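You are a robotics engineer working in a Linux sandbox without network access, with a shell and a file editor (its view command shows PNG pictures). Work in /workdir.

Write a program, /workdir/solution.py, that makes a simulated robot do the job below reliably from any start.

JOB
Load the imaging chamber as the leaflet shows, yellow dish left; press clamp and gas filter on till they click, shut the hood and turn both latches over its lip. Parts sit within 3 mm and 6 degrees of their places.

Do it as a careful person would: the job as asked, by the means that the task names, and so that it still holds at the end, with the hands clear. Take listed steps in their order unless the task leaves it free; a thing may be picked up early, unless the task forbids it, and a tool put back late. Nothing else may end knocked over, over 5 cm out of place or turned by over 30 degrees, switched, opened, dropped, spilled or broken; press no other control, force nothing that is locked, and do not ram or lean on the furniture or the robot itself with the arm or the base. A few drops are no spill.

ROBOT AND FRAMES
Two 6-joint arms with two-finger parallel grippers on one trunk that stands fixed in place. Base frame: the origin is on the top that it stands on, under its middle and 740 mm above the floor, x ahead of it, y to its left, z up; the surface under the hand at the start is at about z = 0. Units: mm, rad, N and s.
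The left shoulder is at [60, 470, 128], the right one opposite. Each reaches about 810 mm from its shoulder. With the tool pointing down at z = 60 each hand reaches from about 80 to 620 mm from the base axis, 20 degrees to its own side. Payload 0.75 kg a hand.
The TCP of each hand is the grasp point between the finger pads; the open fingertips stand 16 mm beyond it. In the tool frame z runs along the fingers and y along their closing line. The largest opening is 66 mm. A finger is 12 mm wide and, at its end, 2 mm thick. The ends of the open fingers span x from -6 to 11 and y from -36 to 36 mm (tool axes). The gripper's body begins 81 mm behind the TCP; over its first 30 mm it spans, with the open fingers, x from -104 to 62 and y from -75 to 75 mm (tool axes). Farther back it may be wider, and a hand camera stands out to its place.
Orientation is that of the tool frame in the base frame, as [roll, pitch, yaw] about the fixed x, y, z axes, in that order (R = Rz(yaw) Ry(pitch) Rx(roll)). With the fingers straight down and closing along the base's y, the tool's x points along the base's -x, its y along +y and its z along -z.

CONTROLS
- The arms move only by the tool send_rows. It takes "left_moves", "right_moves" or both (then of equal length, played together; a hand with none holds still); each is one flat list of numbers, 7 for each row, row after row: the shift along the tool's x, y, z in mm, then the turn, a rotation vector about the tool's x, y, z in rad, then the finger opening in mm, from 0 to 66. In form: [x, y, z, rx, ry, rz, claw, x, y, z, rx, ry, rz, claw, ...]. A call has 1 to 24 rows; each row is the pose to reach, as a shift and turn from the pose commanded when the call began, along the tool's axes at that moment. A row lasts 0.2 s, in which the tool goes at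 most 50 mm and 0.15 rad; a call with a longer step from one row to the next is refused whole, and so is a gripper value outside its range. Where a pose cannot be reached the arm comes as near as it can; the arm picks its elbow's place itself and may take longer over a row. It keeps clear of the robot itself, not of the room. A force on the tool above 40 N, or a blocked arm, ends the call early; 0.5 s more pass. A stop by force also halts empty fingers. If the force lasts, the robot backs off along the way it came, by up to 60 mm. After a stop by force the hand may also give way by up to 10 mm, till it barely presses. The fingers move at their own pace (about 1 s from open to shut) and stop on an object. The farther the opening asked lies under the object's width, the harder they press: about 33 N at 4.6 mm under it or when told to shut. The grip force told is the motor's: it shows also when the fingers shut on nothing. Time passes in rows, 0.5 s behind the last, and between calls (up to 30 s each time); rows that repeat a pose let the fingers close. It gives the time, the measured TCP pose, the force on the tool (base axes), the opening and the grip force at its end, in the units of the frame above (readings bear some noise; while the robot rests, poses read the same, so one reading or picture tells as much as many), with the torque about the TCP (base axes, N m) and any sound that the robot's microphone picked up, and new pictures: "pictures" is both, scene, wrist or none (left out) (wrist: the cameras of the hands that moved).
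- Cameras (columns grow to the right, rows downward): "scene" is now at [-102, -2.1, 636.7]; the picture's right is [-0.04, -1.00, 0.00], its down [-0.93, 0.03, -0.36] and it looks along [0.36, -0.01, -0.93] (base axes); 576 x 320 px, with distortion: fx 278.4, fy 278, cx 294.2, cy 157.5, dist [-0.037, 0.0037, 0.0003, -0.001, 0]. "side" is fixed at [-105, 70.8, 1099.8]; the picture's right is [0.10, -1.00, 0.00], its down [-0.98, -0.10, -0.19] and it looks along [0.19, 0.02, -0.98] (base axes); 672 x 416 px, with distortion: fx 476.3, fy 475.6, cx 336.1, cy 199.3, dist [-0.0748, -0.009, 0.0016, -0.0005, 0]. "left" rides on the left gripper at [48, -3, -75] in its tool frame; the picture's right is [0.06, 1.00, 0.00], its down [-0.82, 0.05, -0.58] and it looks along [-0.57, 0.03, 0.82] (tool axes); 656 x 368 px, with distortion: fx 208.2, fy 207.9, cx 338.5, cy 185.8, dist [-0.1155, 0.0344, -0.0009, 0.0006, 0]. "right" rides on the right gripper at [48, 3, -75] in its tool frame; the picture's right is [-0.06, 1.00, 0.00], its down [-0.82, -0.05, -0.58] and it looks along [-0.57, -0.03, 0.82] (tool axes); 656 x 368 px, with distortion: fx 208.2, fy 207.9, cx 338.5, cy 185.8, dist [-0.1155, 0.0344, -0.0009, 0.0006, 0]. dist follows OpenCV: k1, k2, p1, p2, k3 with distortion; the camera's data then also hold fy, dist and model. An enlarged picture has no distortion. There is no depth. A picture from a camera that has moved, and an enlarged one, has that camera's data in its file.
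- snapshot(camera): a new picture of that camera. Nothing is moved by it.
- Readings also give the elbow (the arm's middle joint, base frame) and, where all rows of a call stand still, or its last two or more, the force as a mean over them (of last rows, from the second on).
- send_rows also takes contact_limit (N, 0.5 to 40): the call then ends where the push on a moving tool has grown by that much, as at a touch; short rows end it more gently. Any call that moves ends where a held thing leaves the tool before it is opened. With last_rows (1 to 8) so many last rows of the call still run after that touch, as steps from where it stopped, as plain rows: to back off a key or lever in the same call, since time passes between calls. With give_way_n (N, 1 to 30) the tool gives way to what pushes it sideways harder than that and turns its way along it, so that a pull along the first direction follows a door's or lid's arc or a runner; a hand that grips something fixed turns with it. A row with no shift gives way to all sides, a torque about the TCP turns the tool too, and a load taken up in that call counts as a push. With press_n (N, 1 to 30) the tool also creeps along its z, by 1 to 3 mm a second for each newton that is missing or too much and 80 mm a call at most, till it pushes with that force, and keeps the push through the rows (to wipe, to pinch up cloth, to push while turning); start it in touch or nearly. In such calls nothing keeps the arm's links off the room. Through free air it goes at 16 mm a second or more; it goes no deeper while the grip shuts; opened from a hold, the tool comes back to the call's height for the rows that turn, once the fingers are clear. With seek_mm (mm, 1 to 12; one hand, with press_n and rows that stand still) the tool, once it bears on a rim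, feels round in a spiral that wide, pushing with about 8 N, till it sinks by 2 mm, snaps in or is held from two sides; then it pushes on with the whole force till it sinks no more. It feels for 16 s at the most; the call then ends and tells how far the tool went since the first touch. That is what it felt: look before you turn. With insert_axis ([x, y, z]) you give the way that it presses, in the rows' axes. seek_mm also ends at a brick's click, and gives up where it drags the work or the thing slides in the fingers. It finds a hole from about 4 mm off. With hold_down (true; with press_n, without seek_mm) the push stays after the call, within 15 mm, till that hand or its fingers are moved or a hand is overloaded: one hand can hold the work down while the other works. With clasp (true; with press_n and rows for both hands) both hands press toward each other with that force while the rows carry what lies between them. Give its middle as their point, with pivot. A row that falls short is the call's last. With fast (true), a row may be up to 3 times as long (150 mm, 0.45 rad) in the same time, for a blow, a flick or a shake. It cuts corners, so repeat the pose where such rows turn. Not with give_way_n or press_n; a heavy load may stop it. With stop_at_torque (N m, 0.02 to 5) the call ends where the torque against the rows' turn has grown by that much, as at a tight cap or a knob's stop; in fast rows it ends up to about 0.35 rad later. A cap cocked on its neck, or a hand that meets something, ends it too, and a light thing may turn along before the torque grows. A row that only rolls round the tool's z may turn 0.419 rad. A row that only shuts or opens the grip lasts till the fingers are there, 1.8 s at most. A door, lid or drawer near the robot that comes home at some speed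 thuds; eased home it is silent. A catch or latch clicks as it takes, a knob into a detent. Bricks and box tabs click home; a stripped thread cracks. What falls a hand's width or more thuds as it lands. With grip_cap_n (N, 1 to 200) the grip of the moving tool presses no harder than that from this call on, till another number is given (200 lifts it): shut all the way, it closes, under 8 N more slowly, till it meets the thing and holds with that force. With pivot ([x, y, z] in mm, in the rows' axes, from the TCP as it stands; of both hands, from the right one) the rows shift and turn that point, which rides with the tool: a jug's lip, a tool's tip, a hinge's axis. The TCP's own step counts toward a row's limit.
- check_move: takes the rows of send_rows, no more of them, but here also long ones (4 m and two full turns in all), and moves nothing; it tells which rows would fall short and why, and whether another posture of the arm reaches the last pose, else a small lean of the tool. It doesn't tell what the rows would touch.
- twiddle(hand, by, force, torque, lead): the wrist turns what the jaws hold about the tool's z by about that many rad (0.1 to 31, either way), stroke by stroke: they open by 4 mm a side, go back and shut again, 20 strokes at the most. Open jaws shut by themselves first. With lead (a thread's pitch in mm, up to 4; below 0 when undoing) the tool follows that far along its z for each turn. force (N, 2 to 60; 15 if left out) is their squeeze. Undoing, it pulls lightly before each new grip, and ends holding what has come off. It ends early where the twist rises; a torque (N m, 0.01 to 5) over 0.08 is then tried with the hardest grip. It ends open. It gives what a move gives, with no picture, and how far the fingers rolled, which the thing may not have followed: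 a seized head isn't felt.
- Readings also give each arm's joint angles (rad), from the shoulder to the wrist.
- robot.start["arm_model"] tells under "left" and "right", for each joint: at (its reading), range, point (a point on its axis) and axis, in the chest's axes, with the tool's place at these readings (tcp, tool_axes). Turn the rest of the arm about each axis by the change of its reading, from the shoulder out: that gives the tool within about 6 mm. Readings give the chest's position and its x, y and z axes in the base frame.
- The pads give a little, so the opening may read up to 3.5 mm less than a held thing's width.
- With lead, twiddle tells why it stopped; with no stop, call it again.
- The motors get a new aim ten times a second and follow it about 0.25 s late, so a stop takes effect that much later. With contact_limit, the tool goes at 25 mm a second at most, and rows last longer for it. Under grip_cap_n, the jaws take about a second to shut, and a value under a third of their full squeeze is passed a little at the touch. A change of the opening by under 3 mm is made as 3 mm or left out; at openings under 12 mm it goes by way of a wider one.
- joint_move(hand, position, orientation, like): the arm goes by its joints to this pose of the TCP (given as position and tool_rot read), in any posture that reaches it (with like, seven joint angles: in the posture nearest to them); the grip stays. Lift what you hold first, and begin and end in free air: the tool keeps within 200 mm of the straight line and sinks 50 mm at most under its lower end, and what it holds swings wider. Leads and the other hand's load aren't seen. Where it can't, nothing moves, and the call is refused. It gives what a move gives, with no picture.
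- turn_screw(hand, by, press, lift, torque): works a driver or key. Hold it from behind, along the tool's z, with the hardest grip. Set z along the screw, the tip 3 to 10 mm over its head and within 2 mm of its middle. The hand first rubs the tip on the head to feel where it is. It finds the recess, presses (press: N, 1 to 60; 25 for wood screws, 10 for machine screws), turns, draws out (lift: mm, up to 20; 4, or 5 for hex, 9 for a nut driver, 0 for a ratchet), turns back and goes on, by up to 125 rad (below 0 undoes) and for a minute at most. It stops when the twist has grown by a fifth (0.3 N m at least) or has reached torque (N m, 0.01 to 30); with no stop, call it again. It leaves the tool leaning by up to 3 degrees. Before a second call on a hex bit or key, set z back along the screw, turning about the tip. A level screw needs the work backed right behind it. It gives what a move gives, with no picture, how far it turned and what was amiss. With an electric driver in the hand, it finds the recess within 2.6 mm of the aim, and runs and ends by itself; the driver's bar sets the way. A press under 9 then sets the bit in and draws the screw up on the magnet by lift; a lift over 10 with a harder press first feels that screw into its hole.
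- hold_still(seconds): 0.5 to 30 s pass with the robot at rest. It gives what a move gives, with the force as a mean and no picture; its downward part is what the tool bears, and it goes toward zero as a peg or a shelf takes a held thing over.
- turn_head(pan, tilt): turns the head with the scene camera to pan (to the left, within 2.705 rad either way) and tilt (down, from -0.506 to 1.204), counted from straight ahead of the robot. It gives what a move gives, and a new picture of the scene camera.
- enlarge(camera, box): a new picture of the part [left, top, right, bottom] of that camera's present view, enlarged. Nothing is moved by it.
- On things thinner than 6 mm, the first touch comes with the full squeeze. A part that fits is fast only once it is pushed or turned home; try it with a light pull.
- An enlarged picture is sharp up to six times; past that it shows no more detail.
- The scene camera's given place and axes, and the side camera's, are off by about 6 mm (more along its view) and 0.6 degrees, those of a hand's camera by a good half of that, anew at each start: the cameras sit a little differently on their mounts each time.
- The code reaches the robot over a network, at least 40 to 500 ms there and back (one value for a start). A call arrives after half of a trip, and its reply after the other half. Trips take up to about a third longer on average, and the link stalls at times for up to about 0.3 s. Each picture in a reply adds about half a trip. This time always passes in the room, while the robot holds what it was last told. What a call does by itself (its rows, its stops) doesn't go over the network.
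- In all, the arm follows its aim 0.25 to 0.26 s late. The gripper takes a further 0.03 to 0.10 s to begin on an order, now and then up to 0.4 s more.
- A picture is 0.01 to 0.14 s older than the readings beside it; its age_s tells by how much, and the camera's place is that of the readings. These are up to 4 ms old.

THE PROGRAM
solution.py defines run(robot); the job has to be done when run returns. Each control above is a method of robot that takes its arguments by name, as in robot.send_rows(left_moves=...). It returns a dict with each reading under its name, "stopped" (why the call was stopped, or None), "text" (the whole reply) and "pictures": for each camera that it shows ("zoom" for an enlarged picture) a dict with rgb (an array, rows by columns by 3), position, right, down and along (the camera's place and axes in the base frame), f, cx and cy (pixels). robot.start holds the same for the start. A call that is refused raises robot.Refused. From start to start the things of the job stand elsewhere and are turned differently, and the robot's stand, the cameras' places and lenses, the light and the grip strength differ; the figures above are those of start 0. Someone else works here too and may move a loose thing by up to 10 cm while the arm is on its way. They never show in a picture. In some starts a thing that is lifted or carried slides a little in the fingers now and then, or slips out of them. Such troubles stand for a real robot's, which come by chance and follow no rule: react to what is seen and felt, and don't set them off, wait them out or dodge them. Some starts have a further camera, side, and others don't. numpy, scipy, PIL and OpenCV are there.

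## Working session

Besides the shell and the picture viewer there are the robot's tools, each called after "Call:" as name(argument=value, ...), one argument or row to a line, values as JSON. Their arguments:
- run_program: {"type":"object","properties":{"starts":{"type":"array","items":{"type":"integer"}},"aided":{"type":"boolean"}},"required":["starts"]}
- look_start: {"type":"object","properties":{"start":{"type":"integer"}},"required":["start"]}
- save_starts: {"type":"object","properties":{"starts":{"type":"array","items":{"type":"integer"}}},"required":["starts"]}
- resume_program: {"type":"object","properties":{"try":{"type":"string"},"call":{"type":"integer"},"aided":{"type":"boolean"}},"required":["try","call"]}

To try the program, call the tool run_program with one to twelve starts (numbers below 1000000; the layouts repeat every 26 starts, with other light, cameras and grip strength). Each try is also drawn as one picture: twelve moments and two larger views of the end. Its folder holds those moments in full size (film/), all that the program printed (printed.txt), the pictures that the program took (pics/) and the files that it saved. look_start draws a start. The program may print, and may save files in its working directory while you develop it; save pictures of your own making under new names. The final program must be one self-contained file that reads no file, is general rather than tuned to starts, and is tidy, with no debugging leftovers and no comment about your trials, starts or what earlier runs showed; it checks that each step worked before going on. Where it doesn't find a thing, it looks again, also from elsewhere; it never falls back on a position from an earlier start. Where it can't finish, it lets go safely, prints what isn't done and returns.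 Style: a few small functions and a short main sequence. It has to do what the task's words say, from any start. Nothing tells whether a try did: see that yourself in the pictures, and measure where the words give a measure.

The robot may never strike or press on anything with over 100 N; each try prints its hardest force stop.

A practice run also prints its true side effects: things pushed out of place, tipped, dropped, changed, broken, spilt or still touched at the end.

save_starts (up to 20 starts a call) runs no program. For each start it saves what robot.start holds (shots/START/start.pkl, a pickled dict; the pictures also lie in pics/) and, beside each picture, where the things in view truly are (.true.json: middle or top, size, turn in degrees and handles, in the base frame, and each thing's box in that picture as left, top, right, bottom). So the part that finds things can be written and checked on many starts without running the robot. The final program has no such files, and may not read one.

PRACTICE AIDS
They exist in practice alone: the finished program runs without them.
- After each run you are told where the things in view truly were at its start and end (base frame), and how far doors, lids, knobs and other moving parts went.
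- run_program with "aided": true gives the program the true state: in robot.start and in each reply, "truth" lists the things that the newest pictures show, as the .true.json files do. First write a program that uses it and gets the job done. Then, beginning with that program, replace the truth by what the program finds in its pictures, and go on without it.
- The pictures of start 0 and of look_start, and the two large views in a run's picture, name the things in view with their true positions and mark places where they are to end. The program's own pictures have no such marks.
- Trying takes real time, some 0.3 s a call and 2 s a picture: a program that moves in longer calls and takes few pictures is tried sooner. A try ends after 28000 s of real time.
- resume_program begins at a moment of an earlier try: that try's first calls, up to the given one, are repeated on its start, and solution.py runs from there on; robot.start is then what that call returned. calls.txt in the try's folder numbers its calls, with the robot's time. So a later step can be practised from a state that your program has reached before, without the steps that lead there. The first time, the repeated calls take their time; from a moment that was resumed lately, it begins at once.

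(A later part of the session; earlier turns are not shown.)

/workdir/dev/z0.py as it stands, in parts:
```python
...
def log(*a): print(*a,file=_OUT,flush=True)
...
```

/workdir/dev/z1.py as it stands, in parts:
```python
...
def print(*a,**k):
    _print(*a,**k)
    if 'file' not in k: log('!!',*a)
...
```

```bash
cd /workdir/dev; cat s4_cell.py; cat w1.py w2.py
```

```text
# ------------------------------------------------------------------ the things on the table

TABLE = (-110, 560, -450, 450)                            # where things are looked for: x from, to, y from, to
TABLE_TOP = [box(TABLE[:2], both(400), 0, spacing=900)]
LOOKOUTS = ((390, 70), (280, 260), (100, 240))            # from where the hands look for what is hidden


@dataclass(eq=False)
class Thing:
    name: str
    solids: list
    period: float = 2 * PI                                # the turn after which it looks the same; 0 if round
    rest: float = 0.0                                     # the height at which it waits
    yellow: bool = None                                   # tells the dishes apart
    pose: np.ndarray = None
    fixed: bool = False                                   # it belongs to the chamber, or sits in it

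    def body(self):
        return moved(self.solids, self.pose)

    def guesses(self, view):
        return search(view, self.solids, self.period, TABLE, self.rest, 5)


@dataclass(eq=False)
class Part(Thing):
    base: Thing = None                                    # what it is set on
    seat: np.ndarray = None                               # its pose on that base
    entry: float = 0.0                                    # how far over the seat it first meets the base
    width: float = 0.0                                    # its width where it is gripped
    tips: float = 0.0                                     # the height of the fingertips over its bottom
    clicks: bool = False
    tried: tuple = ()                                     # the tool's poses at earlier grips

    def place(self):
        return self.base.pose @ self.seat

    def guesses(self, view):
        """A part that has been handled may also lie at its place."""
        return super().guesses(view) + ([self.place()] if self.tried else [])


def leaflet_parts(chamber):
    """The parts in the leaflet's order."""
    across = spin(z=PI / 2)
    trough = Part("trough", TROUGH, PI, base=chamber, seat=shift(33, 0, 16) @ across, entry=8, width=24, tips=12)
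    carrier = Part("carrier", CARRIER, PI, base=chamber, seat=shift(-19, 0, 16) @ across, entry=8, width=16, tips=11)
    dishes = [Part(f"{colour} dish", DISH, 0, yellow=colour == "yellow", base=carrier, seat=shift(x, 0, 3),
                   entry=4, width=35, tips=6.5) for colour, x in (("yellow", 34), ("red", -34))]
    covers = [Part(f"cover of the {dish.name}", COVER, 0, base=dish, seat=shift(z=7), entry=7, width=41, tips=3)
              for dish in dishes]
    clamp = Part("clamp", CLAMP, PI, base=carrier, seat=shift(z=20.7), entry=13, width=22.5, tips=5, clicks=True)
    gas_filter = Part("gas filter", FILTER, 0, rest=8, base=chamber, seat=shift(0, -110, 26), entry=10,
                      width=30.5, tips=10, clicks=True)
    return [trough, carrier, *dishes, *covers, clamp, gas_filter]


def has_yellow_rim(view, pose):
    rim = apply(pose, disc(16.6, 14).corners)
    red, green, blue = np.median(view.colours(view.project(rim)[None])[0], axis=0)
    return green - blue > 0.25 * (red - blue)


def is_gone(view, thing):
    in_sight = view.shows(apply(thing.pose, thing.solids[0].corners)).mean() > 0.5
    return in_sight and fit(view, thing.solids, thing.pose, doubt(1.5, .5, .003, .01), tries=1)[1] < 0.35


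class Cell:
    """What is known of the things, and the cameras that look for them."""

    def __init__(self, robot):
        self.robot, self.cameras, self.mounts = robot, [], {}
        self.chamber = Thing("chamber", CHAMBER, fixed=True)
        self.hood = Thing("hood", HOOD, fixed=True)
        self.latches = [Thing(f"{side} latch", LATCH, PI, fixed=True) for side in ("left", "right")]
        self.leaflet, self.peg = Thing("leaflet", LEAFLET), Thing("peg", PEG)
        self.parts = leaflet_parts(self.chamber)
        self.hands = [Hand(self, side) for side in ("left", "right")]

    def known(self, but=None):
        things = [self.chamber, self.hood, *self.latches, self.leaflet, self.peg, *self.parts]
        return [thing for thing in things if thing.pose is not None and thing is not but]

    def bodies(self, but=None):
        return MAST + BASES + [solid for thing in self.known(but) for solid in thing.body()]

    def blockers(self, but=None):
        return self.bodies(but) + [solid for hand in self.hands for solid in moved(hand_solids(40), hand.pose())]

    def landmarks(self, but=None):
        """The chamber with all that sits in it, in its own frame."""
        return [solid for thing in self.known(but) if thing.fixed
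                for solid in moved(thing.solids, inv(self.chamber.pose) @ thing.pose)]

    def hood_at(self, angle):
        return self.chamber.pose @ HINGE @ spin(y=angle)

    def set_chamber(self, pose):
        self.chamber.pose = pose
        self.hood.pose = self.hood_at(HOOD_OPEN)
        for latch, y in zip(self.latches, (55, -55)):
            latch.pose = pose @ shift(-78, y)

    def picture(self, camera, whole=None, around=None):
        """A view from the head or side camera: all of it, or enlarged around some points."""
        if whole is None:
            view = View(self.robot.snapshot(camera=camera)["pictures"][camera])
        else:
            pixels = whole.project(around)
            middle, half = (pixels.max(0) + pixels.min(0)) / 2, (np.ptp(pixels, axis=0) / 2 + 6).clip(min=40)
            limits = np.clip([middle - half, middle + half], 0, whole.rgb.shape[1::-1])
            view = View(self.robot.enlarge(camera=camera, box=limits.ravel().tolist())["pictures"]["zoom"])
        view.pose = view.pose @ self.mounts.get(camera, np.eye(4))
        return view

    def close_up(self, camera, whole, solids, pose):
        corners = apply(pose, np.vstack([solid.corners for solid in solids]))
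        return self.picture(camera, whole, corners)

    def find_chamber(self, camera):
        """Finds the chamber with the head or side camera, and by it that camera's errors."""
        whole = self.picture(camera)
        for guess in [self.chamber.pose] if self.mounts else search(whole, CHAMBER, 2 * PI, (60, 460, -250, 250)):
            self.set_chamber(guess)
            view = self.close_up(camera, whole, self.landmarks(), guess)
            pose, quality, _ = fit(view, self.landmarks(), guess, doubt(12, 12, .015, .025), tries=6)
            if quality > 0.55:
                self.set_chamber(guess if self.mounts else level(pose, 0))
                self.mounts[camera] = inv(view.pose) @ self.chamber.pose @ inv(pose) @ view.pose
                return True
        return False

    def set_up(self):
        """Ties all cameras to the chamber."""
        self.mounts = {}
        for pan, tilt in ((0, 1.2), (0.25, 1.1), (-0.25, 1.1), (0, 1.0)):
            self.robot.turn_head(pan=pan, tilt=tilt)
            if self.find_chamber("scene"):
                break
        else:
            raise Trouble("the chamber is not found")
        self.cameras = ["scene"] + ["side"] * ("side" in self.robot.start["pictures"] and self.find_chamber("side"))
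        for hand in self.hands:
            hand.find_fingers()
            hand.look()

    def park(self):
        for hand in self.hands:
            hand.park()

    def outlooks(self, thing):
        """Ever more views of the table, each with a way to look closer at the thing in some pose."""
        for camera in self.cameras:
            whole = self.picture(camera)
            wide = whole if thing is self.leaflet else self.close_up(camera, whole, TABLE_TOP, np.eye(4))
            wide.blockers = self.blockers(self.peg)
            yield wide, partial(self.close_up, camera, whole, thing.solids)
        for (x, y), hand in product(LOOKOUTS, self.hands):
            self.park()
            hand.jaws(66)
            with suppress(Trouble):
                hand.travel(shift(x, y * hand.sign, 130) @ spin(z=hand.yaw) @ DOWN, margin=25)
            view = hand.look(self.peg)
            yield view, lambda pose: view

    def find(self, thing):
        """Looks for a loose thing all over the table."""
        thing.pose = None
        for wide, closer in self.outlooks(thing):
            for guess in thing.guesses(wide):
                view = closer(guess)
                view.blockers = wide.blockers
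                pose, quality, _ = fit(view, thing.solids, guess, doubt(4, 1.5, .004, .04))
                if quality > 0.55 and thing.yellow in (None, has_yellow_rim(view, pose)):
                    thing.pose = level(pose, guess[2, 3])
                    return self.park()
        raise Trouble(f"the {thing.name} is not found")

    def survey(self):
        """Finds each loose thing, unless the head camera shows it where it was, or cannot see that place."""
        whole = self.picture("scene")
        wide = self.close_up("scene", whole, TABLE_TOP, np.eye(4))
        for thing in [self.leaflet, *self.parts]:
            view = whole if thing is self.leaflet else wide
            view.blockers = self.blockers(thing)
            if thing.pose is None or not thing.fixed and is_gone(view, thing):
                self.find(thing)
            if thing.rest and not thing.fixed:
                self.peg.pose = level(thing.pose, 0)

from st import *
import re
class Fake:
    def __init__(s): s.start=pickle.load(open('/workdir/shots/3/start.pkl','rb'))
Hand.reaches=lambda h,poses,opening,spare: min(h.gaps(p,MAST,opening).min() for p in poses)>11+spare*.7
def layouts():
    out={}
    for f in sorted(glob.glob('/workdir/shots/*/pics')):
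        seen={}
        for j in glob.glob(f+'/*.true.json'):
            d=json.load(open(j))
            for t in (d if isinstance(d,list) else d['things']): seen[(t['name'],round(t['centre'][0]/8),round(t['centre'][1]/8))]=t
        out[int(f.split('/')[-2])]=list(seen.values())
    return out
def make(things):
    cell=Cell(Fake()); g=lambda n:[t for t in things if t['name']==n]
    P=lambda t,z=0,a=0: shift(*t['centre'][:2],z)@spin(z=np.radians(t['yaw']+a))
    pv=g('chamber hood')[0]['pivot']; cell.set_chamber(shift(pv[0]-63,pv[1]))
    cell.leaflet.pose=P(g('leaflet')[0],0,90); cell.peg.pose=P(g('gas filter')[0]); cell.cameras=['scene']
    src=g('wick trough')+g('dish carrier')+g('imaging dish')[:2]+g('dish cover')[:2]+g('dish clamp')+g('gas filter')
    for p,t in zip(cell.parts,src): p.pose=P(t,p.rest)
    return cell
def report(cell,part):
    t0=time.time(); hand,(grip,hold,goal)=plan_grip(cell,part); names=[(th.name,s) for th in cell.known(part) for s in th.body() if not s.flat]+[('robot',s) for s in MAST+BASES]
    txt=''
    for pose,op in ((part.pose@grip,part.width+16),(goal@hold,part.width+6)):
        g=np.min([hand.gaps(shift(z=z)@pose,[s for _,s in names],op) for z in (0,25,50)],0)
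        txt+=' | y%4.0f tilt%3.0f gap%5.1f %-10s sl%4.0f'%(np.degrees(yaw_of(pose@DOWN)),np.degrees(np.arccos(-pose[2,2]+1e-9*pose[2,2])),g.min(),names[g.argmin()][0][:10],min(hand.slack(shift(z=z)@pose) for z in (0,50)))
    return '%-9s %s%s %.1fs'%(part.name[:9],hand.side[0],txt,time.time()-t0)
if __name__=='__main__':
    for n,things in sorted(layouts().items()):
        if n>12: continue
        cell=make(things); print('--',n)
        for part in cell.parts:
            print(report(cell,part)); part.pose,part.fixed=part.place(),True
from w1 import *
rng=np.random.default_rng(int(sys.argv[1])); L=layouts(); bad=0; n=0
for it in range(int(sys.argv[2])):
    k=int(rng.integers(13)); cell=make(L[k]); i=int(rng.integers(8)); part=cell.parts[i]
    for p in cell.parts[:i]: p.pose,p.fixed=p.place(),True
    p0=part.pose
    for _ in range(200):
        a=rng.uniform(0,2*PI); part.pose=shift(*rng.uniform(40,100)*np.array([np.cos(a),np.sin(a)]))@p0@spin(z=rng.uniform(-.4,.4))
        if part.rest: cell.peg.pose=level(part.pose,0)
        pts=np.vstack([s.points for s in part.body()]); pts=np.r_[pts,pts*(1,1,0)+(0,0,4)]
        if min(s.distance(pts) for s in MAST+BASES+[s for t in cell.known(part) if not(part.rest and t is cell.peg) for s in t.body()] if not s.flat)>10: break
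    n+=1
    try:
        r=report(cell,part); g=float(re.search(r'gap\s*([-\d.]+)',r)[1]); sl=float(re.search(r'sl\s*([-\d.]+)',r)[1])
        if g<6 or sl<5: print(k,part.pose[:2,3].round(),r)
    except Trouble as e: print(k,part.pose[:2,3].round(),'chamber',cell.chamber.pose[:2,3],'FAIL',e)
print(n)
```

```bash
cd /workdir; cat dev/z0.py dev/z1.py; tail -60 runs/037_start61/log.txt | cut -c1-220
```

```text
import pickle as _pk, time as _time
np.set_printoptions(precision=1, suppress=True, linewidth=220)
_LOG=[]; _fit=fit; _OUT=open('log.txt','w')
def log(*a): print(*a,file=_OUT,flush=True)
def _show(view,solids,pose,text,sc=1.5):
    im=(255*(view.rgb/255)**0.75).astype(np.uint8)
    im=cv2.resize(im,None,fx=sc,fy=sc,interpolation=cv2.INTER_CUBIC)[:,:,::-1].copy()
    px,nr,_,tones=outline(view,solids,pose)
    if len(px):
        gap,w=nearest_edges(view,px,nr,tones,.8)
        for u,k in zip(px,w): cv2.circle(im,tuple(np.round(((u+0.5)*sc-0.5)*16).astype(int).tolist()),14,(0,255,0) if k>.15 else (255,0,255),-1,cv2.LINE_AA,4)
    cv2.putText(im,text,(3,14),0,0.5,(0,0,0),3); cv2.putText(im,text,(3,14),0,0.5,(0,255,255),1)
    return im
def fit(view,solids,guess,covariance,tries=3):
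    r=_fit(view,solids,guess,covariance,tries); n=len(_LOG)
    name=next((k for k,v in globals().items() if v is solids),'marks' if len(solids)>8 else 'other')
    t=twist_to(guess,r[0]); npx=len(outline(view,solids,r[0])[0])
    text='fit %d %s q=%.2f n=%d d=%s %s'%(n,name,r[1],npx,t[:3],np.degrees(t[3:])); log('   ',text)
    cv2.imwrite('fit_%03d.jpg'%n,_show(view,solids,r[0],text),[1,88])
    _LOG.append(dict(name=name,rgb=view.rgb.astype(np.uint8),focal=view.focal,centre=view.centre,dist=view.dist,view=view.pose,guess=guess,cov=covariance,pose=r[0],q=r[1]))
    return r
def dump(): _pk.dump(_LOG,open('fits.pkl','wb'))

_run=run; _TR={}
def _wrapm(cls,name,after):
    f=getattr(cls,name)
    def g(self,*a,**k):
        try: return f(self,*a,**k)
        finally: after(self,*a,**k)
    setattr(cls,name,g)
def _after_send(h,aims,**k):
    r=h.reply; extra=[l for l in r['text'].split('\n') if any(w in l.lower() for w in('sound','click','thud','heard','short','stop'))]
    log(h.side,'t=%.0f'%r['t'],'rows',len(aims),'at',h.pose()[:3,3],'F',np.array(h.reading('wrist_force')),'open',h.reading('opening'),r['stopped'] or '',*extra)
_wrapm(Hand,'send',_after_send)
def _after_settle(h,goal,within=.5):
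    t=twist_to(h.pose(),goal); log('  settled miss',t[:3],np.degrees(t[3:]),'sag',h.sag*1000)
_wrapm(Hand,'settle',_after_settle)
def _after_look(h,at=None): log('  look err',np.degrees(h.error[:6]),h.error[6:])
_wrapm(Hand,'look',_after_look)
_reaches=Hand.reaches
def _r2(h,poses,opening,spare):
    r=_reaches(h,poses,opening,spare)
    if not r or spare<12: log('   reaches',h.side,poses[0][:3,3],spare,r)
    return r
Hand.reaches=_r2
_print=print
def print(*a,**k):
    _print(*a,**k)
    if 'file' not in k: log('!!',*a)
def _trace(name):
    f=globals()[name]
    def g(*a,**k):
        t0=_time.time(); log('>>',name,*[x.name for x in a if hasattr(x,'name')])
        r=f(*a,**k)
        if name=='plan_grip': log('   plan',r[0].side,'yaw',np.degrees(yaw_of(a[1].pose@r[1][0]@DOWN)).round(),'lean',np.degrees(np.arcsin(r[1][0][2,0])).round(),r[1][0][:3,3],'seat yaw',np.degrees(yaw_of(r[1][2]@r[1][1]@DOWN)).round(),'%.1fs'%(_time.time()-t0))
        if name=='hood_angle': log('   hood at %.1f'%np.degrees(r))
        if name=='offset': log('   offset %.2f %.2f'%r,(a[1]-a[2])[:3,3],np.degrees(twist_to(a[2],a[1])[3:]))
        return r
    globals()[name]=g
for _n in('load','plan_grip','pick','set_down','line_up','lower','let_go','offset','shut_hood','turn_latch','put_back','hood_angle'):
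    if _n in globals(): _trace(_n)
def run(robot):
    try: _run(robot)
    except Trouble as e: print('GAVE UP',e)
    finally: dump()
left t=200 rows 1 at [136.9  60.5  79.6] F [-2.1  9.8 -2.6] open 15.1 
>> put_back carrier
left t=201 rows 3 at [137.4  60.6  93.2] F [ 0.3 -2.3 -7.9] open 15.1 
left t=207 rows 22 at [121.1 355.  236.1] F [ 2.1 -5.6  5. ] open 15.1 
left t=215 rows 38 at [126.7 345.1  75.7] F [ 3.4 -5.3 -6.7] open 15.1 stopped in row 7 (left hand): the force on the tool passed its limit at 40 N (the readings are from after the stop); the commanded pose is now the me
  settled miss [ -5.6  10.  -39.3] [2.5 1.6 0.3] sag [0. 0. 0. 0. 0. 0.]
!! the left hand was stopped: stopped in row 7 (left hand): the force on the tool passed its limit at 40 N (the readings are from after the stop); the commanded pose is now the measured one
left t=216 rows 1 at [126.7 345.   75.9] F [ 4.1 -5.  -5.2] open 15.1  stops so far: 1, the hardest at 40 N
>> put_back carrier
left t=218 rows 3 at [125.2 347.5  95.3] F [ 1.6 -0.7 -7.9] open 15.1  stops so far: 1, the hardest at 40 N
left t=221 rows 9 at [122.1 353.9 233.2] F [ 1.6 -0.7  3.7] open 15.1  stops so far: 1, the hardest at 40 N
left t=229 rows 37 at [128.  344.9  64.2] F [ 3.1 -5.2 -7.8] open 10.4 stopped in row 8 (left hand): the force on the tool passed its limit at 40 N (the readings are from after the stop); the commanded pose is now the me
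  settled miss [ -6.9  10.2 -27.7] [2.2 1.7 0.2] sag [0. 0. 0. 0. 0. 0.]
!! the left hand was stopped: stopped in row 8 (left hand): the force on the tool passed its limit at 40 N (the readings are from after the stop); the commanded pose is now the measured one
left t=230 rows 1 at [127.9 345.   64.5] F [-0.9 -2.4 -6. ] open 10.4  stops so far: 2, the hardest at 40 N
>> let_go
left t=232 rows 1 at [127.7 344.8  64.6] F [-0.8 -1.2 -0.5] open 19.3  stops so far: 2, the hardest at 40 N
left t=234 rows 7 at [128.7 343.5  91.7] F [ 1.6 -0.7 -6.7] open 19.3  stops so far: 2, the hardest at 40 N
left t=238 rows 16 at [249.7 471.3 258. ] F [-4.8 -1.3 -6.5] open 19.3  stops so far: 2, the hardest at 40 N
>> load carrier
    fit 65 CARRIER q=0.93 n=250 d=[-0.3  0.8 -0.8] [-0.   0.1 -0.3]
    fit 66 DISH q=0.66 n=100 d=[ 0.4 -1.1  0. ] [-0.  0.  0.]
    fit 67 DISH q=0.47 n=100 d=[ 0.4 -0.4  0. ] [-0. -0. -0.]
    fit 68 COVER q=0.87 n=102 d=[-0.4  0.1 -0.1] [ 0.  0. -0.]
    fit 69 COVER q=0.92 n=102 d=[-0.8  0.3 -0.1] [0. 0. 0.]
    fit 70 CLAMP q=0.99 n=220 d=[ 0.   0.1 -0. ] [ 0.  0. -0.]
    fit 71 FILTER q=0.69 n=49 d=[-0.2 -0.  -0. ] [-0. -0. -0.]
>> plan_grip carrier
   plan left yaw -102.0 lean -0.0 [-2.3 -1.3 27. ] seat yaw -60.0 2.3s
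>> pick carrier
left t=250 rows 1 at [239.7 469.  255.4] F [-2.2  0.1 -2.4] open 32.5  stops so far: 2, the hardest at 40 N
left t=251 rows 1 at [239.8 469.  255.4] F [-1.2  0.3 -1.5] open 32.5  stops so far: 2, the hardest at 40 N
    fit 72 marks q=0.60 n=467 d=[-1.   1.4 -2.4] [0.2 0.4 0.2]
  look err [-1.3 -0.2 -0.7  1.7 -0.  -2.1] [-12.   -3.3  -4.7]
left t=255 rows 14 at [140.5 340.5  77.7] F [0.7 1.5 5. ] open 32.5  stops so far: 2, the hardest at 40 N
left t=256 rows 1 at [140.4 340.6  77.5] F [ 2.6 -1.   3.1] open 32.5  stops so far: 2, the hardest at 40 N
    fit 73 marks q=0.96 n=336 d=[-0.5 -3.1  3.9] [-0.7  0.  -0.2]
  look err [-1.2 -0.  -0.5  2.1  0.2 -2.4] [-12.6  -3.6  -4. ]
    fit 74 CARRIER q=0.93 n=209 d=[-0.5  0.6 -2. ] [-0.1  0.1 -0. ]
>> offset carrier
   offset 0.84 -1.97 [-0.5  0.6 -2. ] [ 0.  0. -0.]
left t=259 rows 9 at [139.5 341.   49.7] F [-1.  -0.3  5.9] open 32.5  stops so far: 2, the hardest at 40 N
left t=262 rows 7 at [139.4 339.2  51.3] F [0.4 0.9 4.8] open 32.5  stops so far: 2, the hardest at 40 N
left t=264 rows 7 at [140.3 339.5  52.5] F [-0.2 -0.9  5.9] open 32.5  stops so far: 2, the hardest at 40 N
left t=266 rows 6 at [140.7 338.1  52.3] F [-0.5 -0.5  5.2] open 32.5  stops so far: 2, the hardest at 40 N
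  settled miss [0.2 0.2 0.7] [-0.2 -0.1 -0.2] sag [  2.1 -11.2  -5.4  -1.   -1.    2.2]
left t=267 rows 1 at [140.6 338.2  52.2] F [-0.1 -1.   4.3] open 32.5  stops so far: 2, the hardest at 40 N
    fit 75 marks q=0.93 n=309 d=[ 0.2 -0.2  0.3] [-0.1  0.1  0.1]
  look err [-1.2 -0.  -0.6  2.3  0.2 -2.4] [-13.   -3.7  -3.9]
    fit 76 CARRIER q=0.94 n=189 d=[ 0.2 -0.4  0.4] [ 0.   0.2 -0.1]
>> offset carrier
   offset 0.57 -1.54 [-0.3  0.2 -1.5] [ 0.   0.  -0.1]
left t=269 rows 9 at [140.6 337.9  40. ] F [ 0.  -0.4  5.6] open 32.5  left hand out of reach, approached as far as the arm can: row 4 (row 4: the arm would meet the robot's body; short by 7.0 mm and 0.0 rad) stops so fa
  settled miss [  0.5   0.  -11.5] [-0.3  0.1 -0.1] sag [0. 0. 0. 0. 0. 0.]
!! the left hand was stopped: out of reach
>> let_go
left t=271 rows 1 at [140.5 338.   39.9] F [ 1.  -1.2 -0.4] open 41.4  stops so far: 2, the hardest at 40 N
left t=274 rows 7 at [140.1 340.2  62.9] F [ 1.9 -0.4 -7. ] open 41.4  stops so far: 2, the hardest at 40 N
left t=278 rows 16 at [250.6 471.3 254.7] F [-5.6 -1.  -7.5] open 41.4  stops so far: 2, the hardest at 40 N
!! Not done: load the carrier, load the yellow dish, load the red dish, load the cover of the yellow dish, load the cover of the red dish, load the clamp, load the gas filter, shut the hood, turn the left latch, turn the
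```

```bash
cd /workdir; awk '/>> load yellow/{c++} c>=1' runs/037_start62/log.txt | grep -v "look err\|marks q" | head -150 | cut -c1-170
```

```text
>> load yellow dish
    fit 64 DISH q=0.54 n=100 d=[ 0.8 -0.9  0. ] [-0. -0.  0.]
    fit 65 DISH q=0.42 n=100 d=[ 0.3 -0.4  0. ] [-0. -0. -0.]
    fit 66 COVER q=0.93 n=102 d=[-1.   0.4 -0.1] [0. 0. 0.]
    fit 67 COVER q=0.93 n=102 d=[-0.8  0.8 -0.1] [0. 0. 0.]
    fit 68 CLAMP q=0.95 n=220 d=[ 0.   0.2 -0. ] [-0.  0. -0.]
    fit 69 FILTER q=0.66 n=49 d=[-0.4  0.1 -0. ] [-0. -0. -0.]
>> plan_grip yellow dish
   plan right yaw 90.0 lean -0.0 [ 0.   2.6 22.5] seat yaw 90.0 2.5s
>> pick yellow dish
right t=206 rows 1 at [ 251.6 -481.   249. ] F [-2.3  0.  -2.4] open 50.9 
right t=207 rows 1 at [ 251.6 -481.   249. ] F [-1.9  0.2 -2.1] open 50.9 
right t=213 rows 24 at [  65.5 -137.    70.5] F [ 0.1 -9.4 -0.1] open 50.9 
right t=214 rows 1 at [  65.5 -136.8   70.5] F [ 0.3 -9.3  0.6] open 50.9 
    fit 72 DISH q=0.76 n=100 d=[ 1.6  2.9 -4.2] [0.1 0.  0.2]
>> offset yellow dish
   offset 3.26 -4.21 [ 1.6  2.9 -4.2] [0.  0.  0.2]
right t=217 rows 10 at [  65.8 -133.6   40.3] F [0.6 1.3 6.4] open 50.9 
right t=219 rows 7 at [  68.  -132.3   43. ] F [0.4 1.7 5.1] open 50.9 
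right t=222 rows 7 at [  67.3 -131.8   43.6] F [-0.5  1.4  4.9] open 50.9 
right t=224 rows 7 at [  66.2 -130.    46.1] F [-0.1  1.6  5. ] open 50.9 
  settled miss [ 0.7 -0.   0.1] [ 0.  -0.1 -0.1] sag [ -0.  -10.5 -10.2  -1.5   3.5   2. ]
right t=224 rows 1 at [  66.2 -130.2   45.9] F [0.6 1.4 4.8] open 50.9 
    fit 74 DISH q=0.81 n=100 d=[ 0.8 -0.5  0.7] [-0.   0.1  0. ]
>> offset yellow dish
   offset 3.34 -3.49 [ 2.4  2.4 -3.5] [0.  0.  0.2]
right t=227 rows 9 at [  68.5 -130.3   21.8] F [0.5 0.6 5.4] open 50.9 
  settled miss [-0.8 -0.1  0.2] [ 0.4 -0.1  0. ] sag [  1.5 -12.6  -7.6  -2.2  -0.1   3.6]
right t=228 rows 1 at [  68.5 -130.5   21.7] F [ 0.8 -0.1  4.2] open 50.9 
    fit 76 DISH q=0.82 n=96 d=[ 0.3 -0.4  0.8] [-0.   0.1 -0. ]
>> offset yellow dish
   offset 3.32 -2.69 [ 2.7  2.  -2.7] [0.  0.  0.2]
right t=230 rows 2 at [  68.2 -132.    17.9] F [0.2 1.1 2.3] open 50.9 
right t=231 rows 1 at [  68.  -132.1   17.9] F [ 0.7 -0.5  2.7] open 33.8 
right t=233 rows 6 at [  67.2 -131.8   42.2] F [ 0.4  0.  -8. ] open 33.8 
right t=234 rows 1 at [  67.2 -131.6   42.5] F [ 0.8  0.8 -6.9] open 33.8 
    fit 78 DISH q=0.87 n=72 d=[-0.1 -0.3  0.3] [-0.4  0.3 -0. ]
>> set_down yellow dish
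right t=238 rows 15 at [199.6  53.7  88.8] F [ -5.4 -20.5  -3.4] open 33.8 
right t=239 rows 1 at [199.7  53.8  88.8] F [ -4.9 -18.6  -3. ] open 33.8 
    fit 80 DISH q=0.85 n=72 d=[-0.  0. -0.] [ 0.1  0.2 -0. ]
right t=242 rows 10 at [199.9  53.6  54.9] F [0.9 2.9 5.2] open 33.8 
  settled miss [0.2 0.6 3.4] [0.3 0.2 0. ] sag [  0.5 -14.3 -10.1   0.    2.2   2.2]
right t=243 rows 1 at [199.9  53.5  54.6] F [-0.5  1.2  3.7] open 33.8 
    fit 82 DISH q=0.88 n=74 d=[-0.  -0.3  0.4] [-0.4  0.1  0. ]
>> line_up
right t=245 rows 6 at [199.8  53.3  41.9] F [1.1 3.5 2.1] open 33.8 
right t=247 rows 7 at [199.4  51.3  43.8] F [2.  7.5 2.5] open 33.8 
right t=249 rows 7 at [200.1  53.7  47.7] F [0.7 3.8 3.3] open 33.8 
  settled miss [-0.2 -0.5 -0.7] [-0.1 -0.  -0. ] sag [  0.7 -19.7 -13.   -0.4   5.1   2.6]
right t=250 rows 1 at [200.   53.6  47.4] F [0.7 3.9 4.6] open 33.8 
    fit 84 DISH q=0.88 n=74 d=[-0.  -0.2  0.1] [-0.3 -0.  -0. ]
>> offset yellow dish
   offset 0.34 0.40 [0.2 0.3 0.4] [-0.2  0.  -0.1]
>> lower yellow dish
right t=252 rows 6 at [199.9  54.   42.3] F [ 0.3 -2.   3.2] open 33.8 
right t=253 rows 1 at [200.   54.5  42.1] F [0.2 1.1 4.8] open 33.8 
right t=254 rows 1 at [200.   53.9  40.8] F [3.1 9.4 8.7] open 33.8 
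right t=255 rows 1 at [200.   54.   40.8] F [ 2.5 11.9 12. ] open 33.8 
right t=256 rows 1 at [199.9  54.   40.7] F [ 2.  10.6 13.1] open 33.8 
right t=257 rows 1 at [199.9  54.   40.8] F [ 3.1 10.4 13.5] open 33.8 
right t=258 rows 1 at [199.9  54.2  40.8] F [ 3.1  8.5 15.3] open 33.8 
right t=259 rows 2 at [200.   54.1  40.9] F [-1.6 -4.5  2.1] open 33.8 
right t=259 rows 1 at [200.   54.   40.9] F [-2.1 -3.9  2.6] open 33.8 
    fit 86 DISH q=0.86 n=62 d=[ 0.  0. -0.] [-0.1 -0.1 -0. ]
>> offset yellow dish
   offset 0.85 2.16 [0.3 0.8 2.2] [ 0.5 -0.2  0.2]
right t=262 rows 5 at [200.8  54.2  53.8] F [ -3.4 -16.7  -1.3] open 33.8 
right t=262 rows 1 at [200.8  54.3  53.8] F [ -4.  -15.8  -2.4] open 33.8 
    fit 88 DISH q=0.89 n=74 d=[-0.  0.  0.] [0.2 0.  0. ]
>> line_up
right t=265 rows 6 at [199.3  53.2  46.4] F [2.2 5.2 4.4] open 33.8 
  settled miss [-0.  -0.7  0.4] [-0.  -0.1  0.1] sag [  0.9 -21.3 -10.6  -1.2   4.3   2.2]
right t=266 rows 1 at [199.3  53.1  46.2] F [1.2 5.3 3.6] open 33.8 
    fit 90 DISH q=0.91 n=74 d=[ 0.  -0.1  0. ] [-0.2 -0.  -0. ]
>> offset yellow dish
   offset 0.44 -0.42 [ 0.1  0.4 -0.4] [-0.2  0.1 -0.1]
>> lower yellow dish
right t=268 rows 6 at [199.7  53.1  42.4] F [2.1 3.6 4.5] open 33.8 
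right t=269 rows 1 at [199.6  53.2  41.1] F [2.6 8.3 5.2] open 33.8 
right t=270 rows 1 at [199.6  53.2  41.1] F [1.4 7.8 6.8] open 33.8 
right t=270 rows 1 at [199.6  53.2  41.1] F [-0.4 -0.9  8.5] open 33.8 
right t=271 rows 1 at [199.6  53.3  41.1] F [ 3.9 11.1 12. ] open 33.8 
right t=272 rows 1 at [199.7  53.7  41.1] F [ 2.5  9.9 13.2] open 33.8 
right t=273 rows 1 at [199.9  53.9  41. ] F [ 2.5  9.1 14.9] open 33.8 
right t=274 rows 2 at [200.   53.8  41.2] F [-1.7 -6.6  2.3] open 33.8 
right t=275 rows 1 at [200.   53.8  41.2] F [-1.9 -6.3  1.9] open 33.8 
    fit 92 DISH q=0.86 n=62 d=[ 0.   0.1 -0.1] [-0.  -0.1 -0. ]
>> offset yellow dish
   offset 1.39 2.18 [0.7 1.2 2.2] [ 0.5 -0.4 -0.1]
right t=277 rows 5 at [199.   53.3  53.3] F [ -4.8 -15.6  -2.6] open 33.8 
right t=278 rows 1 at [199.   53.4  53.4] F [ -4.2 -14.6  -2.4] open 33.8 
    fit 94 DISH q=0.89 n=74 d=[ 0.   0.1 -0. ] [ 0.2 -0.1  0. ]
>> line_up
right t=280 rows 6 at [199.3  54.3  50.1] F [-0.1  1.2  4.9] open 33.8 
right t=282 rows 6 at [199.2  52.2  43.3] F [2.2 7.2 2.2] open 33.8 
right t=284 rows 7 at [200.6  53.6  46.2] F [1.4 6.2 3.2] open 33.8 
  settled miss [-0.2  0.1  0.7] [-0.1  0.2  0.1] sag [ -1.4 -19.3 -16.3   0.1   7.2  -2.6]
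right t=285 rows 1 at [200.6  53.5  46. ] F [0.8 4.1 3.4] open 33.8 
    fit 96 DISH q=0.91 n=74 d=[ 0.  -0.2  0.1] [-0.4 -0.  -0. ]
>> offset yellow dish
   offset 0.76 -0.99 [ 0.2 -0.7 -1. ] [-0.4 -0.2 -0.1]
>> lower yellow dish
right t=287 rows 5 at [200.5  53.9  43.3] F [-0.3 -0.2  3.8] open 33.8 
right t=288 rows 1 at [200.5  53.5  41. ] F [-3.1 -9.1  4.4] open 33.8 
right t=289 rows 1 at [200.5  53.7  41. ] F [-0.8 -2.5  6.4] open 33.8 
right t=290 rows 1 at [200.5  54.3  40.8] F [1.5 8.  9.2] open 33.8 
right t=290 rows 1 at [200.5  54.3  40.8] F [0.8 1.5 9.5] open 33.8 
right t=291 rows 1 at [200.8  55.1  40.7] F [ 1.5  3.7 12.5] open 33.8 
right t=292 rows 1 at [200.7  55.3  40.7] F [-0.4 -2.2 13.6] open 33.8 
right t=293 rows 1 at [200.7  55.3  40.6] F [ 1.1  5.7 15.6] open 33.8 
right t=294 rows 2 at [200.4  54.3  40.9] F [ -4.5 -16.8   0. ] open 33.8 
right t=295 rows 1 at [200.4  54.3  40.8] F [ -4.7 -15.9   0.3] open 33.8 
    fit 98 DISH q=0.90 n=62 d=[ 0. -0.  0.] [ 0.  0. -0.]
>> offset yellow dish
   offset 0.24 2.21 [ 0.1 -0.2  2.2] [-0.1  0.1  0.2]
right t=297 rows 5 at [201.1  53.6  50.7] F [ 1.4  2.2 -7.5] open 33.8 
right t=298 rows 1 at [201.1  53.8  51.2] F [ 1.6  1.8 -6.1] open 33.8 
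    fit 100 DISH q=0.91 n=74 d=[-0.1  0.1 -0.1] [ 0.   0.1 -0. ]
>> line_up
right t=300 rows 6 at [200.6  53.6  49. ] F [ 0.1 -1.2  3. ] open 33.8 
right t=302 rows 6 at [200.2  52.2  46. ] F [-2.3 -7.6  2.6] open 33.8 
right t=304 rows 7 at [198.4  52.7  43.9] F [0.4 1.7 1.1] open 33.8 
right t=306 rows 7 at [199.   54.3  47.7] F [1.8 6.3 2.5] open 33.8 
right t=308 rows 6 at [198.5  53.8  47.4] F [ -5.1 -17.8  -1.3] open 33.8 
  settled miss [ 0.5 -0.4 -0.6] [ 0.  -0.2 -0.2] sag [  0.3 -24.3  -7.3   0.5  -3.    1.4]
right t=309 rows 1 at [198.5  53.9  47.4] F [ -5.2 -16.5  -1.4] open 33.8 
    fit 102 DISH q=0.88 n=74 d=[-0.  0. -0.] [ 0.1  0.  -0. ]
>> offset yellow dish
   offset 0.70 0.41 [-0.4  0.6  0.4] [0.1 0.1 0.1]
>> lower yellow dish
right t=311 rows 6 at [199.5  54.5  43.7] F [-0.1 -1.6  3.5] open 33.8 
right t=312 rows 1 at [199.5  54.7  42.6] F [0.5 2.4 4.9] open 33.8 
right t=313 rows 1 at [199.8  54.5  40.9] F [ 3.4 11.9  9.4] open 33.8 
right t=314 rows 1 at [199.8  54.5  40.8] F [ 4.  12.1  9.2] open 33.8 
right t=314 rows 1 at [199.8  54.5  40.9] F [ 3.9 12.7 11.3] open 33.8 
right t=315 rows 1 at [199.8  54.6  40.9] F [ 3.6 10.8 12.8] open 33.8 
right t=316 rows 1 at [199.8  54.7  40.9] F [ 2.2  9.5 14.4] open 33.8 
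right t=317 rows 2 at [200.   54.7  41. ] F [2.8 8.5 7.3] open 33.8 
right t=318 rows 1 at [199.9  54.8  41. ] F [2.6 8.5 6.2] open 33.8 
    fit 104 DISH q=0.86 n=62 d=[ 0.  0. -0.] [ 0. -0. -0.]
>> offset yellow dish
   offset 1.83 2.29 [1.2 1.4 2.3] [ 1.2 -0.2 -0.1]
right t=320 rows 5 at [200.8  54.6  55.2] F [ -5.1 -16.1  -1.5] open 33.8 
right t=321 rows 1 at [200.9  54.7  55.3] F [ -4.4 -15.3  -1. ] open 33.8 
    fit 106 DISH q=0.87 n=74 d=[ 0.   0.1 -0. ] [ 0.2 -0.1  0. ]
>> line_up
right t=323 rows 6 at [202.6  54.5  50.9] F [-0.6  2.6  4.2] open 33.8 
right t=325 rows 6 at [201.8  52.7  47. ] F [1.2 3.2 5. ] open 33.8 
right t=327 rows 6 at [200.3  52.1  43.6] F [-0.6 -0.2  1.6] open 33.8 
```

```bash
cd /workdir; awk '/>> load yellow/{c++} c>=1' runs/037_start62/log.txt | grep -E "^>>|offset |plan|!!" | grep -v ">> offset\|>> line_up" | head -70 | cut -c1-150; grep -n "offset" runs/037_start62/log.txt | grep -v ">>" | head -24; cat dev/s3_vision.py | head -170
```

```text
>> load yellow dish
>> plan_grip yellow dish
   plan right yaw 90.0 lean -0.0 [ 0.   2.6 22.5] seat yaw 90.0 2.5s
>> pick yellow dish
   offset 3.26 -4.21 [ 1.6  2.9 -4.2] [0.  0.  0.2]
   offset 3.34 -3.49 [ 2.4  2.4 -3.5] [0.  0.  0.2]
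   offset 3.32 -2.69 [ 2.7  2.  -2.7] [0.  0.  0.2]
>> set_down yellow dish
   offset 0.34 0.40 [0.2 0.3 0.4] [-0.2  0.  -0.1]
>> lower yellow dish
   offset 0.85 2.16 [0.3 0.8 2.2] [ 0.5 -0.2  0.2]
   offset 0.44 -0.42 [ 0.1  0.4 -0.4] [-0.2  0.1 -0.1]
>> lower yellow dish
   offset 1.39 2.18 [0.7 1.2 2.2] [ 0.5 -0.4 -0.1]
   offset 0.76 -0.99 [ 0.2 -0.7 -1. ] [-0.4 -0.2 -0.1]
>> lower yellow dish
   offset 0.24 2.21 [ 0.1 -0.2  2.2] [-0.1  0.1  0.2]
   offset 0.70 0.41 [-0.4  0.6  0.4] [0.1 0.1 0.1]
>> lower yellow dish
   offset 1.83 2.29 [1.2 1.4 2.3] [ 1.2 -0.2 -0.1]
   offset 0.90 1.02 [ 0.2 -0.9  1. ] [-0.3  0.3  0. ]
>> lower yellow dish
   offset 1.68 2.37 [0.  1.7 2.4] [ 0.5 -0.3  0.2]
   offset 0.36 0.43 [0.4 0.1 0.4] [ 0.  -0.1 -0.1]
>> lower yellow dish
   offset 0.40 2.20 [0.4 0.  2.2] [-0.  -0.  -0.2]
   offset 1.48 1.11 [0.6 1.3 1.1] [ 0.2 -0.1 -0.1]
   offset 2.15 -0.56 [ 2.2 -0.  -0.6] [ 0.4  0.  -0. ]
   offset 0.75 1.16 [-0.4 -0.6  1.2] [-0.2 -0.1  0. ]
>> lower yellow dish
   offset 1.43 2.04 [-0.1  1.4  2. ] [ 0.3 -0.   0.5]
!! the yellow dish does not go into its place
>> put_back yellow dish
>> let_go
>> load yellow dish
>> plan_grip yellow dish
   plan right yaw 105.0 lean -0.0 [-0.7  2.5 22.5] seat yaw 90.0 2.6s
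>> pick yellow dish
   offset 3.95 -2.25 [ 3.   2.5 -2.3] [0.  0.  0.7]
   offset 3.79 -2.28 [ 2.4  2.9 -2.3] [0.  0.  0.6]
   offset 4.55 -2.24 [ 2.8  3.6 -2.2] [0.  0.  0.6]
>> set_down yellow dish
   offset 1.05 -0.73 [ 0.1 -1.  -0.7] [-0.5  0.  -0.2]
   offset 0.54 -1.02 [ 0.4 -0.3 -1. ] [-0.2  0.  -0.1]
>> lower yellow dish
   offset 2.57 -0.11 [ 0.8  2.5 -0.1] [-0.1 -0.   0.1]
>> let_go
   offset 0.77 0.63 [0.4 0.6 0.6] [-0.8 -0.1  0. ]
>> let_go
>> load red dish
>> plan_grip red dish
   plan right yaw 90.0 lean -0.0 [ 0.   2.6 22.5] seat yaw 90.0 1.6s
>> pick red dish
   offset 2.42 -2.76 [-0.5  2.4 -2.8] [ 0.   0.  -0.1]
   offset 2.81 -2.65 [-0.2  2.8 -2.6] [ 0.   0.  -0.1]
   offset 2.70 -2.13 [-0.2  2.7 -2.1] [ 0.   0.  -0.1]
>> set_down red dish
   offset 0.84 -0.45 [ 0.4 -0.7 -0.4] [-0.3 -0.   0.1]
>> lower red dish
   offset 2.06 -0.02 [ 0.2  2.1 -0. ] [ 0.3 -0.2  0. ]
>> let_go
   offset 0.43 0.19 [-0.3  0.3  0.2] [-1.  -0.1  0. ]
>> let_go
>> load cover of the yellow dish
>> plan_grip cover of the yellow dish
   plan right yaw 90.0 lean -0.0 [ 0.   2.6 19. ] seat yaw 90.0 1.7s
>> pick cover of the yellow dish
   offset 0.47 -1.93 [-0.4  0.2 -1.9] [0.  0.  0.3]
   offset 0.56 -1.54 [-0.6 -0.1 -1.5] [0.  0.  0.3]
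   offset 0.54 -1.12 [-0.5 -0.2 -1.1] [0.  0.  0.3]
46:   offset 2.08 -3.02 [-1.1 -1.3 -3. ] [0.  0.  0.4]
56:   offset 2.94 -3.38 [-0.8 -2.6 -3.4] [0.  0.  0.3]
64:   offset 3.07 -2.79 [-0.5 -2.9 -2.8] [0.  0.  0.2]
96:   offset 1.14 -0.10 [-0.2  1.1 -0.4] [ 0.3  0.  -0. ]
104:   offset 0.60 -0.74 [-0.2  0.5 -0.8] [-0.  -0.  -0.1]
119:   offset 1.96 0.16 [ 1.5 -1.1 -0.6] [-0.6 -0.1 -0.1]
128:   offset 0.37 0.63 [-0.1  0.  -0.9] [-1.  -1.7 -0.2]
154:   offset 3.05 -2.32 [ 2.5 -0.5 -2.3] [ 0.   0.  -0.4]
164:   offset 3.78 -2.12 [ 3.1 -0.8 -2.1] [ 0.   0.  -0.5]
173:   offset 4.17 -1.71 [ 3.4 -0.9 -1.7] [ 0.   0.  -0.5]
202:   offset 1.02 -1.77 [-0.9  0.  -1.9] [-0.1  0.1  0.1]
210:   offset 0.63 -0.42 [-0.3  0.2 -0.6] [ 0.1  0.1 -0.2]
227:   offset 2.15 0.31 [ 0.4 -2.  -0.3] [-0.4 -0.2 -0.2]
236:   offset 0.19 0.59 [ 0.1 -0.2  0. ] [ 0.4  0.1 -0. ]
261:   offset 3.26 -4.21 [ 1.6  2.9 -4.2] [0.  0.  0.2]
272:   offset 3.34 -3.49 [ 2.4  2.4 -3.5] [0.  0.  0.2]
280:   offset 3.32 -2.69 [ 2.7  2.  -2.7] [0.  0.  0.2]
310:   offset 0.34 0.40 [0.2 0.3 0.4] [-0.2  0.  -0.1]
325:   offset 0.85 2.16 [0.3 0.8 2.2] [ 0.5 -0.2  0.2]
339:   offset 0.44 -0.42 [ 0.1  0.4 -0.4] [-0.2  0.1 -0.1]
354:   offset 1.39 2.18 [0.7 1.2 2.2] [ 0.5 -0.4 -0.1]
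370:   offset 0.76 -0.99 [ 0.2 -0.7 -1. ] [-0.4 -0.2 -0.1]
386:   offset 0.24 2.21 [ 0.1 -0.2  2.2] [-0.1  0.1  0.2]
404:   offset 0.70 0.41 [-0.4  0.6  0.4] [0.1 0.1 0.1]
# ------------------------------------------------------------------ pictures

class View:
    """A picture and the pose of its camera."""

    def __init__(self, picture):
        self.rgb = np.asarray(picture["rgb"], np.float32)
        self.focal = np.array([picture["f"], picture.get("fy", picture["f"])])
        self.centre = np.array([picture["cx"], picture["cy"]]) - 0.5
        self.dist = picture.get("dist", np.zeros(5))
        self.pose = shift(*picture["position"])
        self.pose[:3, :3] = Rotation.from_matrix(np.c_[picture["right"], picture["down"], picture["along"]]).as_matrix()
        self.blockers = []                                # solids that may stand in the way

    def project(self, points):
        local = apply(inv(self.pose), np.atleast_2d(points))
        x, y = (local[:, :2] / local[:, 2:].clip(min=1e-3)).T
        k1, k2, p1, p2, k3 = self.dist
        r2 = (x * x + y * y).clip(max=1.4 * np.square(self.centre / self.focal).sum())
        gain = 1 + r2 * (k1 + r2 * (k2 + r2 * k3))
        bent = np.c_[x * gain + 2 * p1 * x * y + p2 * (r2 + 2 * x * x),
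                     y * gain + 2 * p2 * x * y + p1 * (r2 + 2 * y * y)]
        return (bent * self.focal + self.centre).clip(-1e4, 1e4)

    def inside(self, pixels):
        return ((pixels > 3) & (pixels < np.array(self.rgb.shape[1::-1]) - 4)).all(-1)

    def colours(self, pixels):
        return cv2.remap(self.rgb, np.float32(pixels), None, cv2.INTER_LINEAR, borderMode=cv2.BORDER_REPLICATE)

    def shows(self, points):
        shown = self.inside(self.project(points))
        for solid in self.blockers:
            if not solid.flat:
                shown[shown] = ~solid.covers(self.pose[:3, 3], points[shown], 1.0)
        return shown


def rims(solids, eye):
    """The outline rows of the solids that they do not hide from eye themselves, each with its tone."""
    rows = [np.c_[rim, np.tile((*solid.tone, n), (len(rim), 1))]
            for n, solid in enumerate(solids) if solid.tone for rim in [solid.outline(eye)]]
    rows = np.vstack(rows)
    for n, solid in enumerate(solids):
        if not solid.flat:
            rows = rows[(rows[:, 12] == n) | ~solid.covers(eye, rows[:, :3])]
    return rows[:, :12]


def outline(view, solids, pose):
    """The visible outline: its pixels, outward normals, outward motion per twist, and tones."""
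    rows = rims(solids, apply(inv(pose), view.pose[:3, 3]))
    rows = rows[view.shows(apply(pose, rows[:, :3]))]
    points, along, out = apply(pose, rows[:, :3]), rows[:, 3:6] @ pose[:3, :3].T, rows[:, 6:9] @ pose[:3, :3].T
    pixels = view.project(points)
    slope = np.stack([view.project(points + 0.01 * axis) - pixels for axis in np.eye(3)], -1) * 100
    tangent = np.einsum("nij,nj->ni", slope, along)
    normal = tangent[:, ::-1] * (1, -1) / np.linalg.norm(tangent, axis=1, keepdims=True).clip(min=1e-9)
    pull = np.einsum("ni,nij->nj", normal, slope)
    side = np.sign((pull * out).sum(1, keepdims=True))
    return pixels, normal * side, np.c_[pull, np.cross(points - pose[:3, 3], pull)] * side, rows[:, 9:]


def contrast(view, pixels, normal, tones, step, reach):
    """The drop in tone across the outline, at -reach..reach steps along each normal."""
    across = (np.arange(-reach - 1, reach + 2) * np.reshape(step, (-1, 1)))[..., None] * normal[:, None]
    aside = (normal[:, ::-1] * (1, -1))[:, None]
    strip = sum(view.colours(pixels[:, None] + across + k * aside) for k in (-1, 0, 1)) / 3
    drop = strip[:, :-2] - strip[:, 2:]
    return np.where(tones.any(1, keepdims=True), np.einsum("nkc,nc->nk", drop, tones), np.abs(drop).mean(-1))


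def nearest_edges(view, pixels, normal, tones, slack):
    """How far out the picture's edge lies from each outline pixel, and how much that counts."""
    drop, offsets = contrast(view, pixels, normal, tones, 0.75, 7), 0.75 * np.arange(-6, 7)
    peaks = drop[:, 1:-1].clip(min=0) * (drop[:, 1:-1] >= drop[:, :-2]) * (drop[:, 1:-1] > drop[:, 2:])
    best = (np.sqrt(peaks) * np.exp(-(offsets / slack) ** 2 / 6)).argmax(1)
    before, at, after = (drop[np.arange(len(drop)), best + k] for k in range(3))
    gap = offsets[best] + 0.75 * (0.5 * (after - before) / (2 * at - before - after).clip(min=1e-3)).clip(-1, 1)
    return gap, np.tanh((at - 3).clip(min=0) / 8) / (1 + (gap / slack) ** 2) ** 2


def fit_once(view, solids, guess, covariance, rng):
    """Tries random twists on ever finer scales, then polishes on the nearest edges."""
    prior, pose, width = inv(covariance), guess, None
    while width is None or width > 1.3:
        pixels, normal, motion, tones = outline(view, solids, pose)
        if len(pixels) < 12:
            return guess, 0.0, 0 * prior
        gram = motion.T @ motion / len(motion)
        width = np.sqrt(np.trace(gram @ covariance)) if width is None else 0.6 * width
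        spread = 1.5 * inv(prior + gram / width ** 2)
        trials = np.r_[np.zeros((1, 6)), rng.standard_normal((1500, 6)) @ np.linalg.cholesky(spread).T]
        step = (np.sqrt(((motion @ spread) * motion).sum(1, keepdims=True)) / 4).clip(min=0.7)
        strength = np.tanh(contrast(view, pixels, normal, tones, step, 14).clip(min=0) / 25)
        cells = np.rint(motion @ trials.T / step).clip(-14, 14).astype(int) + 14
        away = trials + twist_to(guess, pose)
        score = np.take_along_axis(strength, cells, 1).mean(0) - 0.004 * ((away @ prior) * away).sum(1)
        pose = nudge(pose, trials[np.argsort(-score)[:4]].mean(0))
    for slack in (2.0, 1.4, 1.0, 0.8, 0.8):
        pixels, normal, motion, tones = outline(view, solids, pose)
        if len(pixels) < 12:
            return guess, 0.0, 0 * prior
        gap, weight = nearest_edges(view, pixels, normal, tones, slack)
        information = motion.T @ (motion * weight[:, None])
        pull = motion.T @ (weight * gap) - prior @ twist_to(guess, pose)
        pose = nudge(pose, np.linalg.solve(prior + information, pull))
    found = normal[weight > 0.15]
    return pose, np.linalg.eigvals(inv(normal.T @ normal + np.eye(2) / 2) @ found.T @ found).real.min(), information


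def fit(view, solids, guess, covariance, tries=3):
    """The pose near guess at which the solids best match the view, the share of their outline that
    is found there (in its worst direction), and the information that the view gives about that pose."""
    return max((fit_once(view, solids, guess, covariance, np.random.default_rng(n)) for n in range(tries)),
               key=lambda result: result[1])


def search(view, solids, period, area, z=0.0, count=4):
    """The count upright poses at height z, in area (x from, to, y from, to), that match best."""
    cell = max(1.0, max(np.hypot(*solid.corners[:, :2].T).max() for solid in solids) / 70)
    stride, pad, yaws = (2, 73, np.arange(-period / 2, period / 2, PI / 90)) if period else (1, 25, [0.0])
    xs, ys = (np.arange(low - pad * cell, high + pad * cell, cell) for low, high in (area[:2], area[2:]))
    grid = np.stack(np.meshgrid(xs, ys, indexing="ij"), -1)
    eye = view.pose[:3, 3] - (xs.mean(), ys.mean(), z)

    @cache
    def rectified(height):
        points = np.dstack([grid, np.full(grid.shape[:2], z + height)])
        rays = points[::5, ::5] - view.pose[:3, 3]
        on_table = view.pose[:3, 3] + rays * (1 - view.pose[2, 3]) / rays[..., 2:]
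        shown = view.shows(on_table.reshape(-1, 3)).reshape(rays.shape[:2]).repeat(5, 0).repeat(5, 1)
        colours = view.colours(view.project(points.reshape(-1, 3)).reshape(grid.shape))
        return np.where(shown[:len(xs), :len(ys), None], colours, np.nan)

    @cache
    def toned(height, tone):
        return rectified(height) @ np.float32(tone)

    def probe(row, yaw, outward):
        i, j = pad + np.rint(spin(z=yaw)[:2, :2] @ (row[:2] / cell + outward * row[6:8])).astype(int)
        picture = toned(3 * cell * round(row[2] / 3 / cell), tuple(row[9:]) if row[9:].any() else BRIGHT)
        return picture[i:i + len(xs) - 2 * pad:stride, j:j + len(ys) - 2 * pad:stride]

    def match(yaw):
        rows = rims(solids, apply(spin(z=-yaw), eye))
        return np.nansum([(probe(row, yaw, -1.3) - probe(row, yaw, 1.3)).clip(-20, 20)
                          for row in rows[::1 + len(rows) // 70]], 0)

    scores = np.array([match(yaw) for yaw in yaws])
    best, places, poses = scores.max(0), grid[pad:-pad:stride, pad:-pad:stride], []
    for _ in range(count):
        i, j = np.unravel_index(best.argmax(), best.shape)
        poses.append(shift(*places[i, j], z) @ spin(z=yaws[scores[:, i, j].argmax()]))
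        best[np.linalg.norm(places - places[i, j], axis=-1) < 25 * cell] = -np.inf
    return poses
```

```bash
cd /workdir; python3 - <<'E'
import glob,re,collections
C=collections.defaultdict(list)
for f in sorted(glob.glob('runs/03[0-7]_*/log.txt')+glob.glob('runs/02[6-9]_*/log.txt')):
    n=0; part=None
    for l in open(f):
        if l.startswith('>> set_down'): part=l[12:].strip(); n=0
        elif l.startswith('>> lower'): n+=1
        elif part and (l.startswith('>> let_go') or l.startswith('!!')):
            C[part].append(n if l.startswith('>> let') else -n); part=None
for k,v in C.items(): print(k,sorted(collections.Counter(v).items()))
E
```

```text
trough [(0, 8), (1, 36), (2, 3), (3, 1), (7, 1)]
carrier [(0, 5), (1, 42)]
yellow dish [(-7, 1), (0, 2), (1, 34), (2, 2), (3, 2)]
red dish [(0, 5), (1, 39), (2, 1)]
cover of the yellow dish [(0, 2), (1, 40)]
cover of the red dish [(0, 2), (1, 38)]
clamp [(0, 6), (1, 36), (2, 1)]
gas filter [(0, 4), (1, 35), (2, 1)]
```

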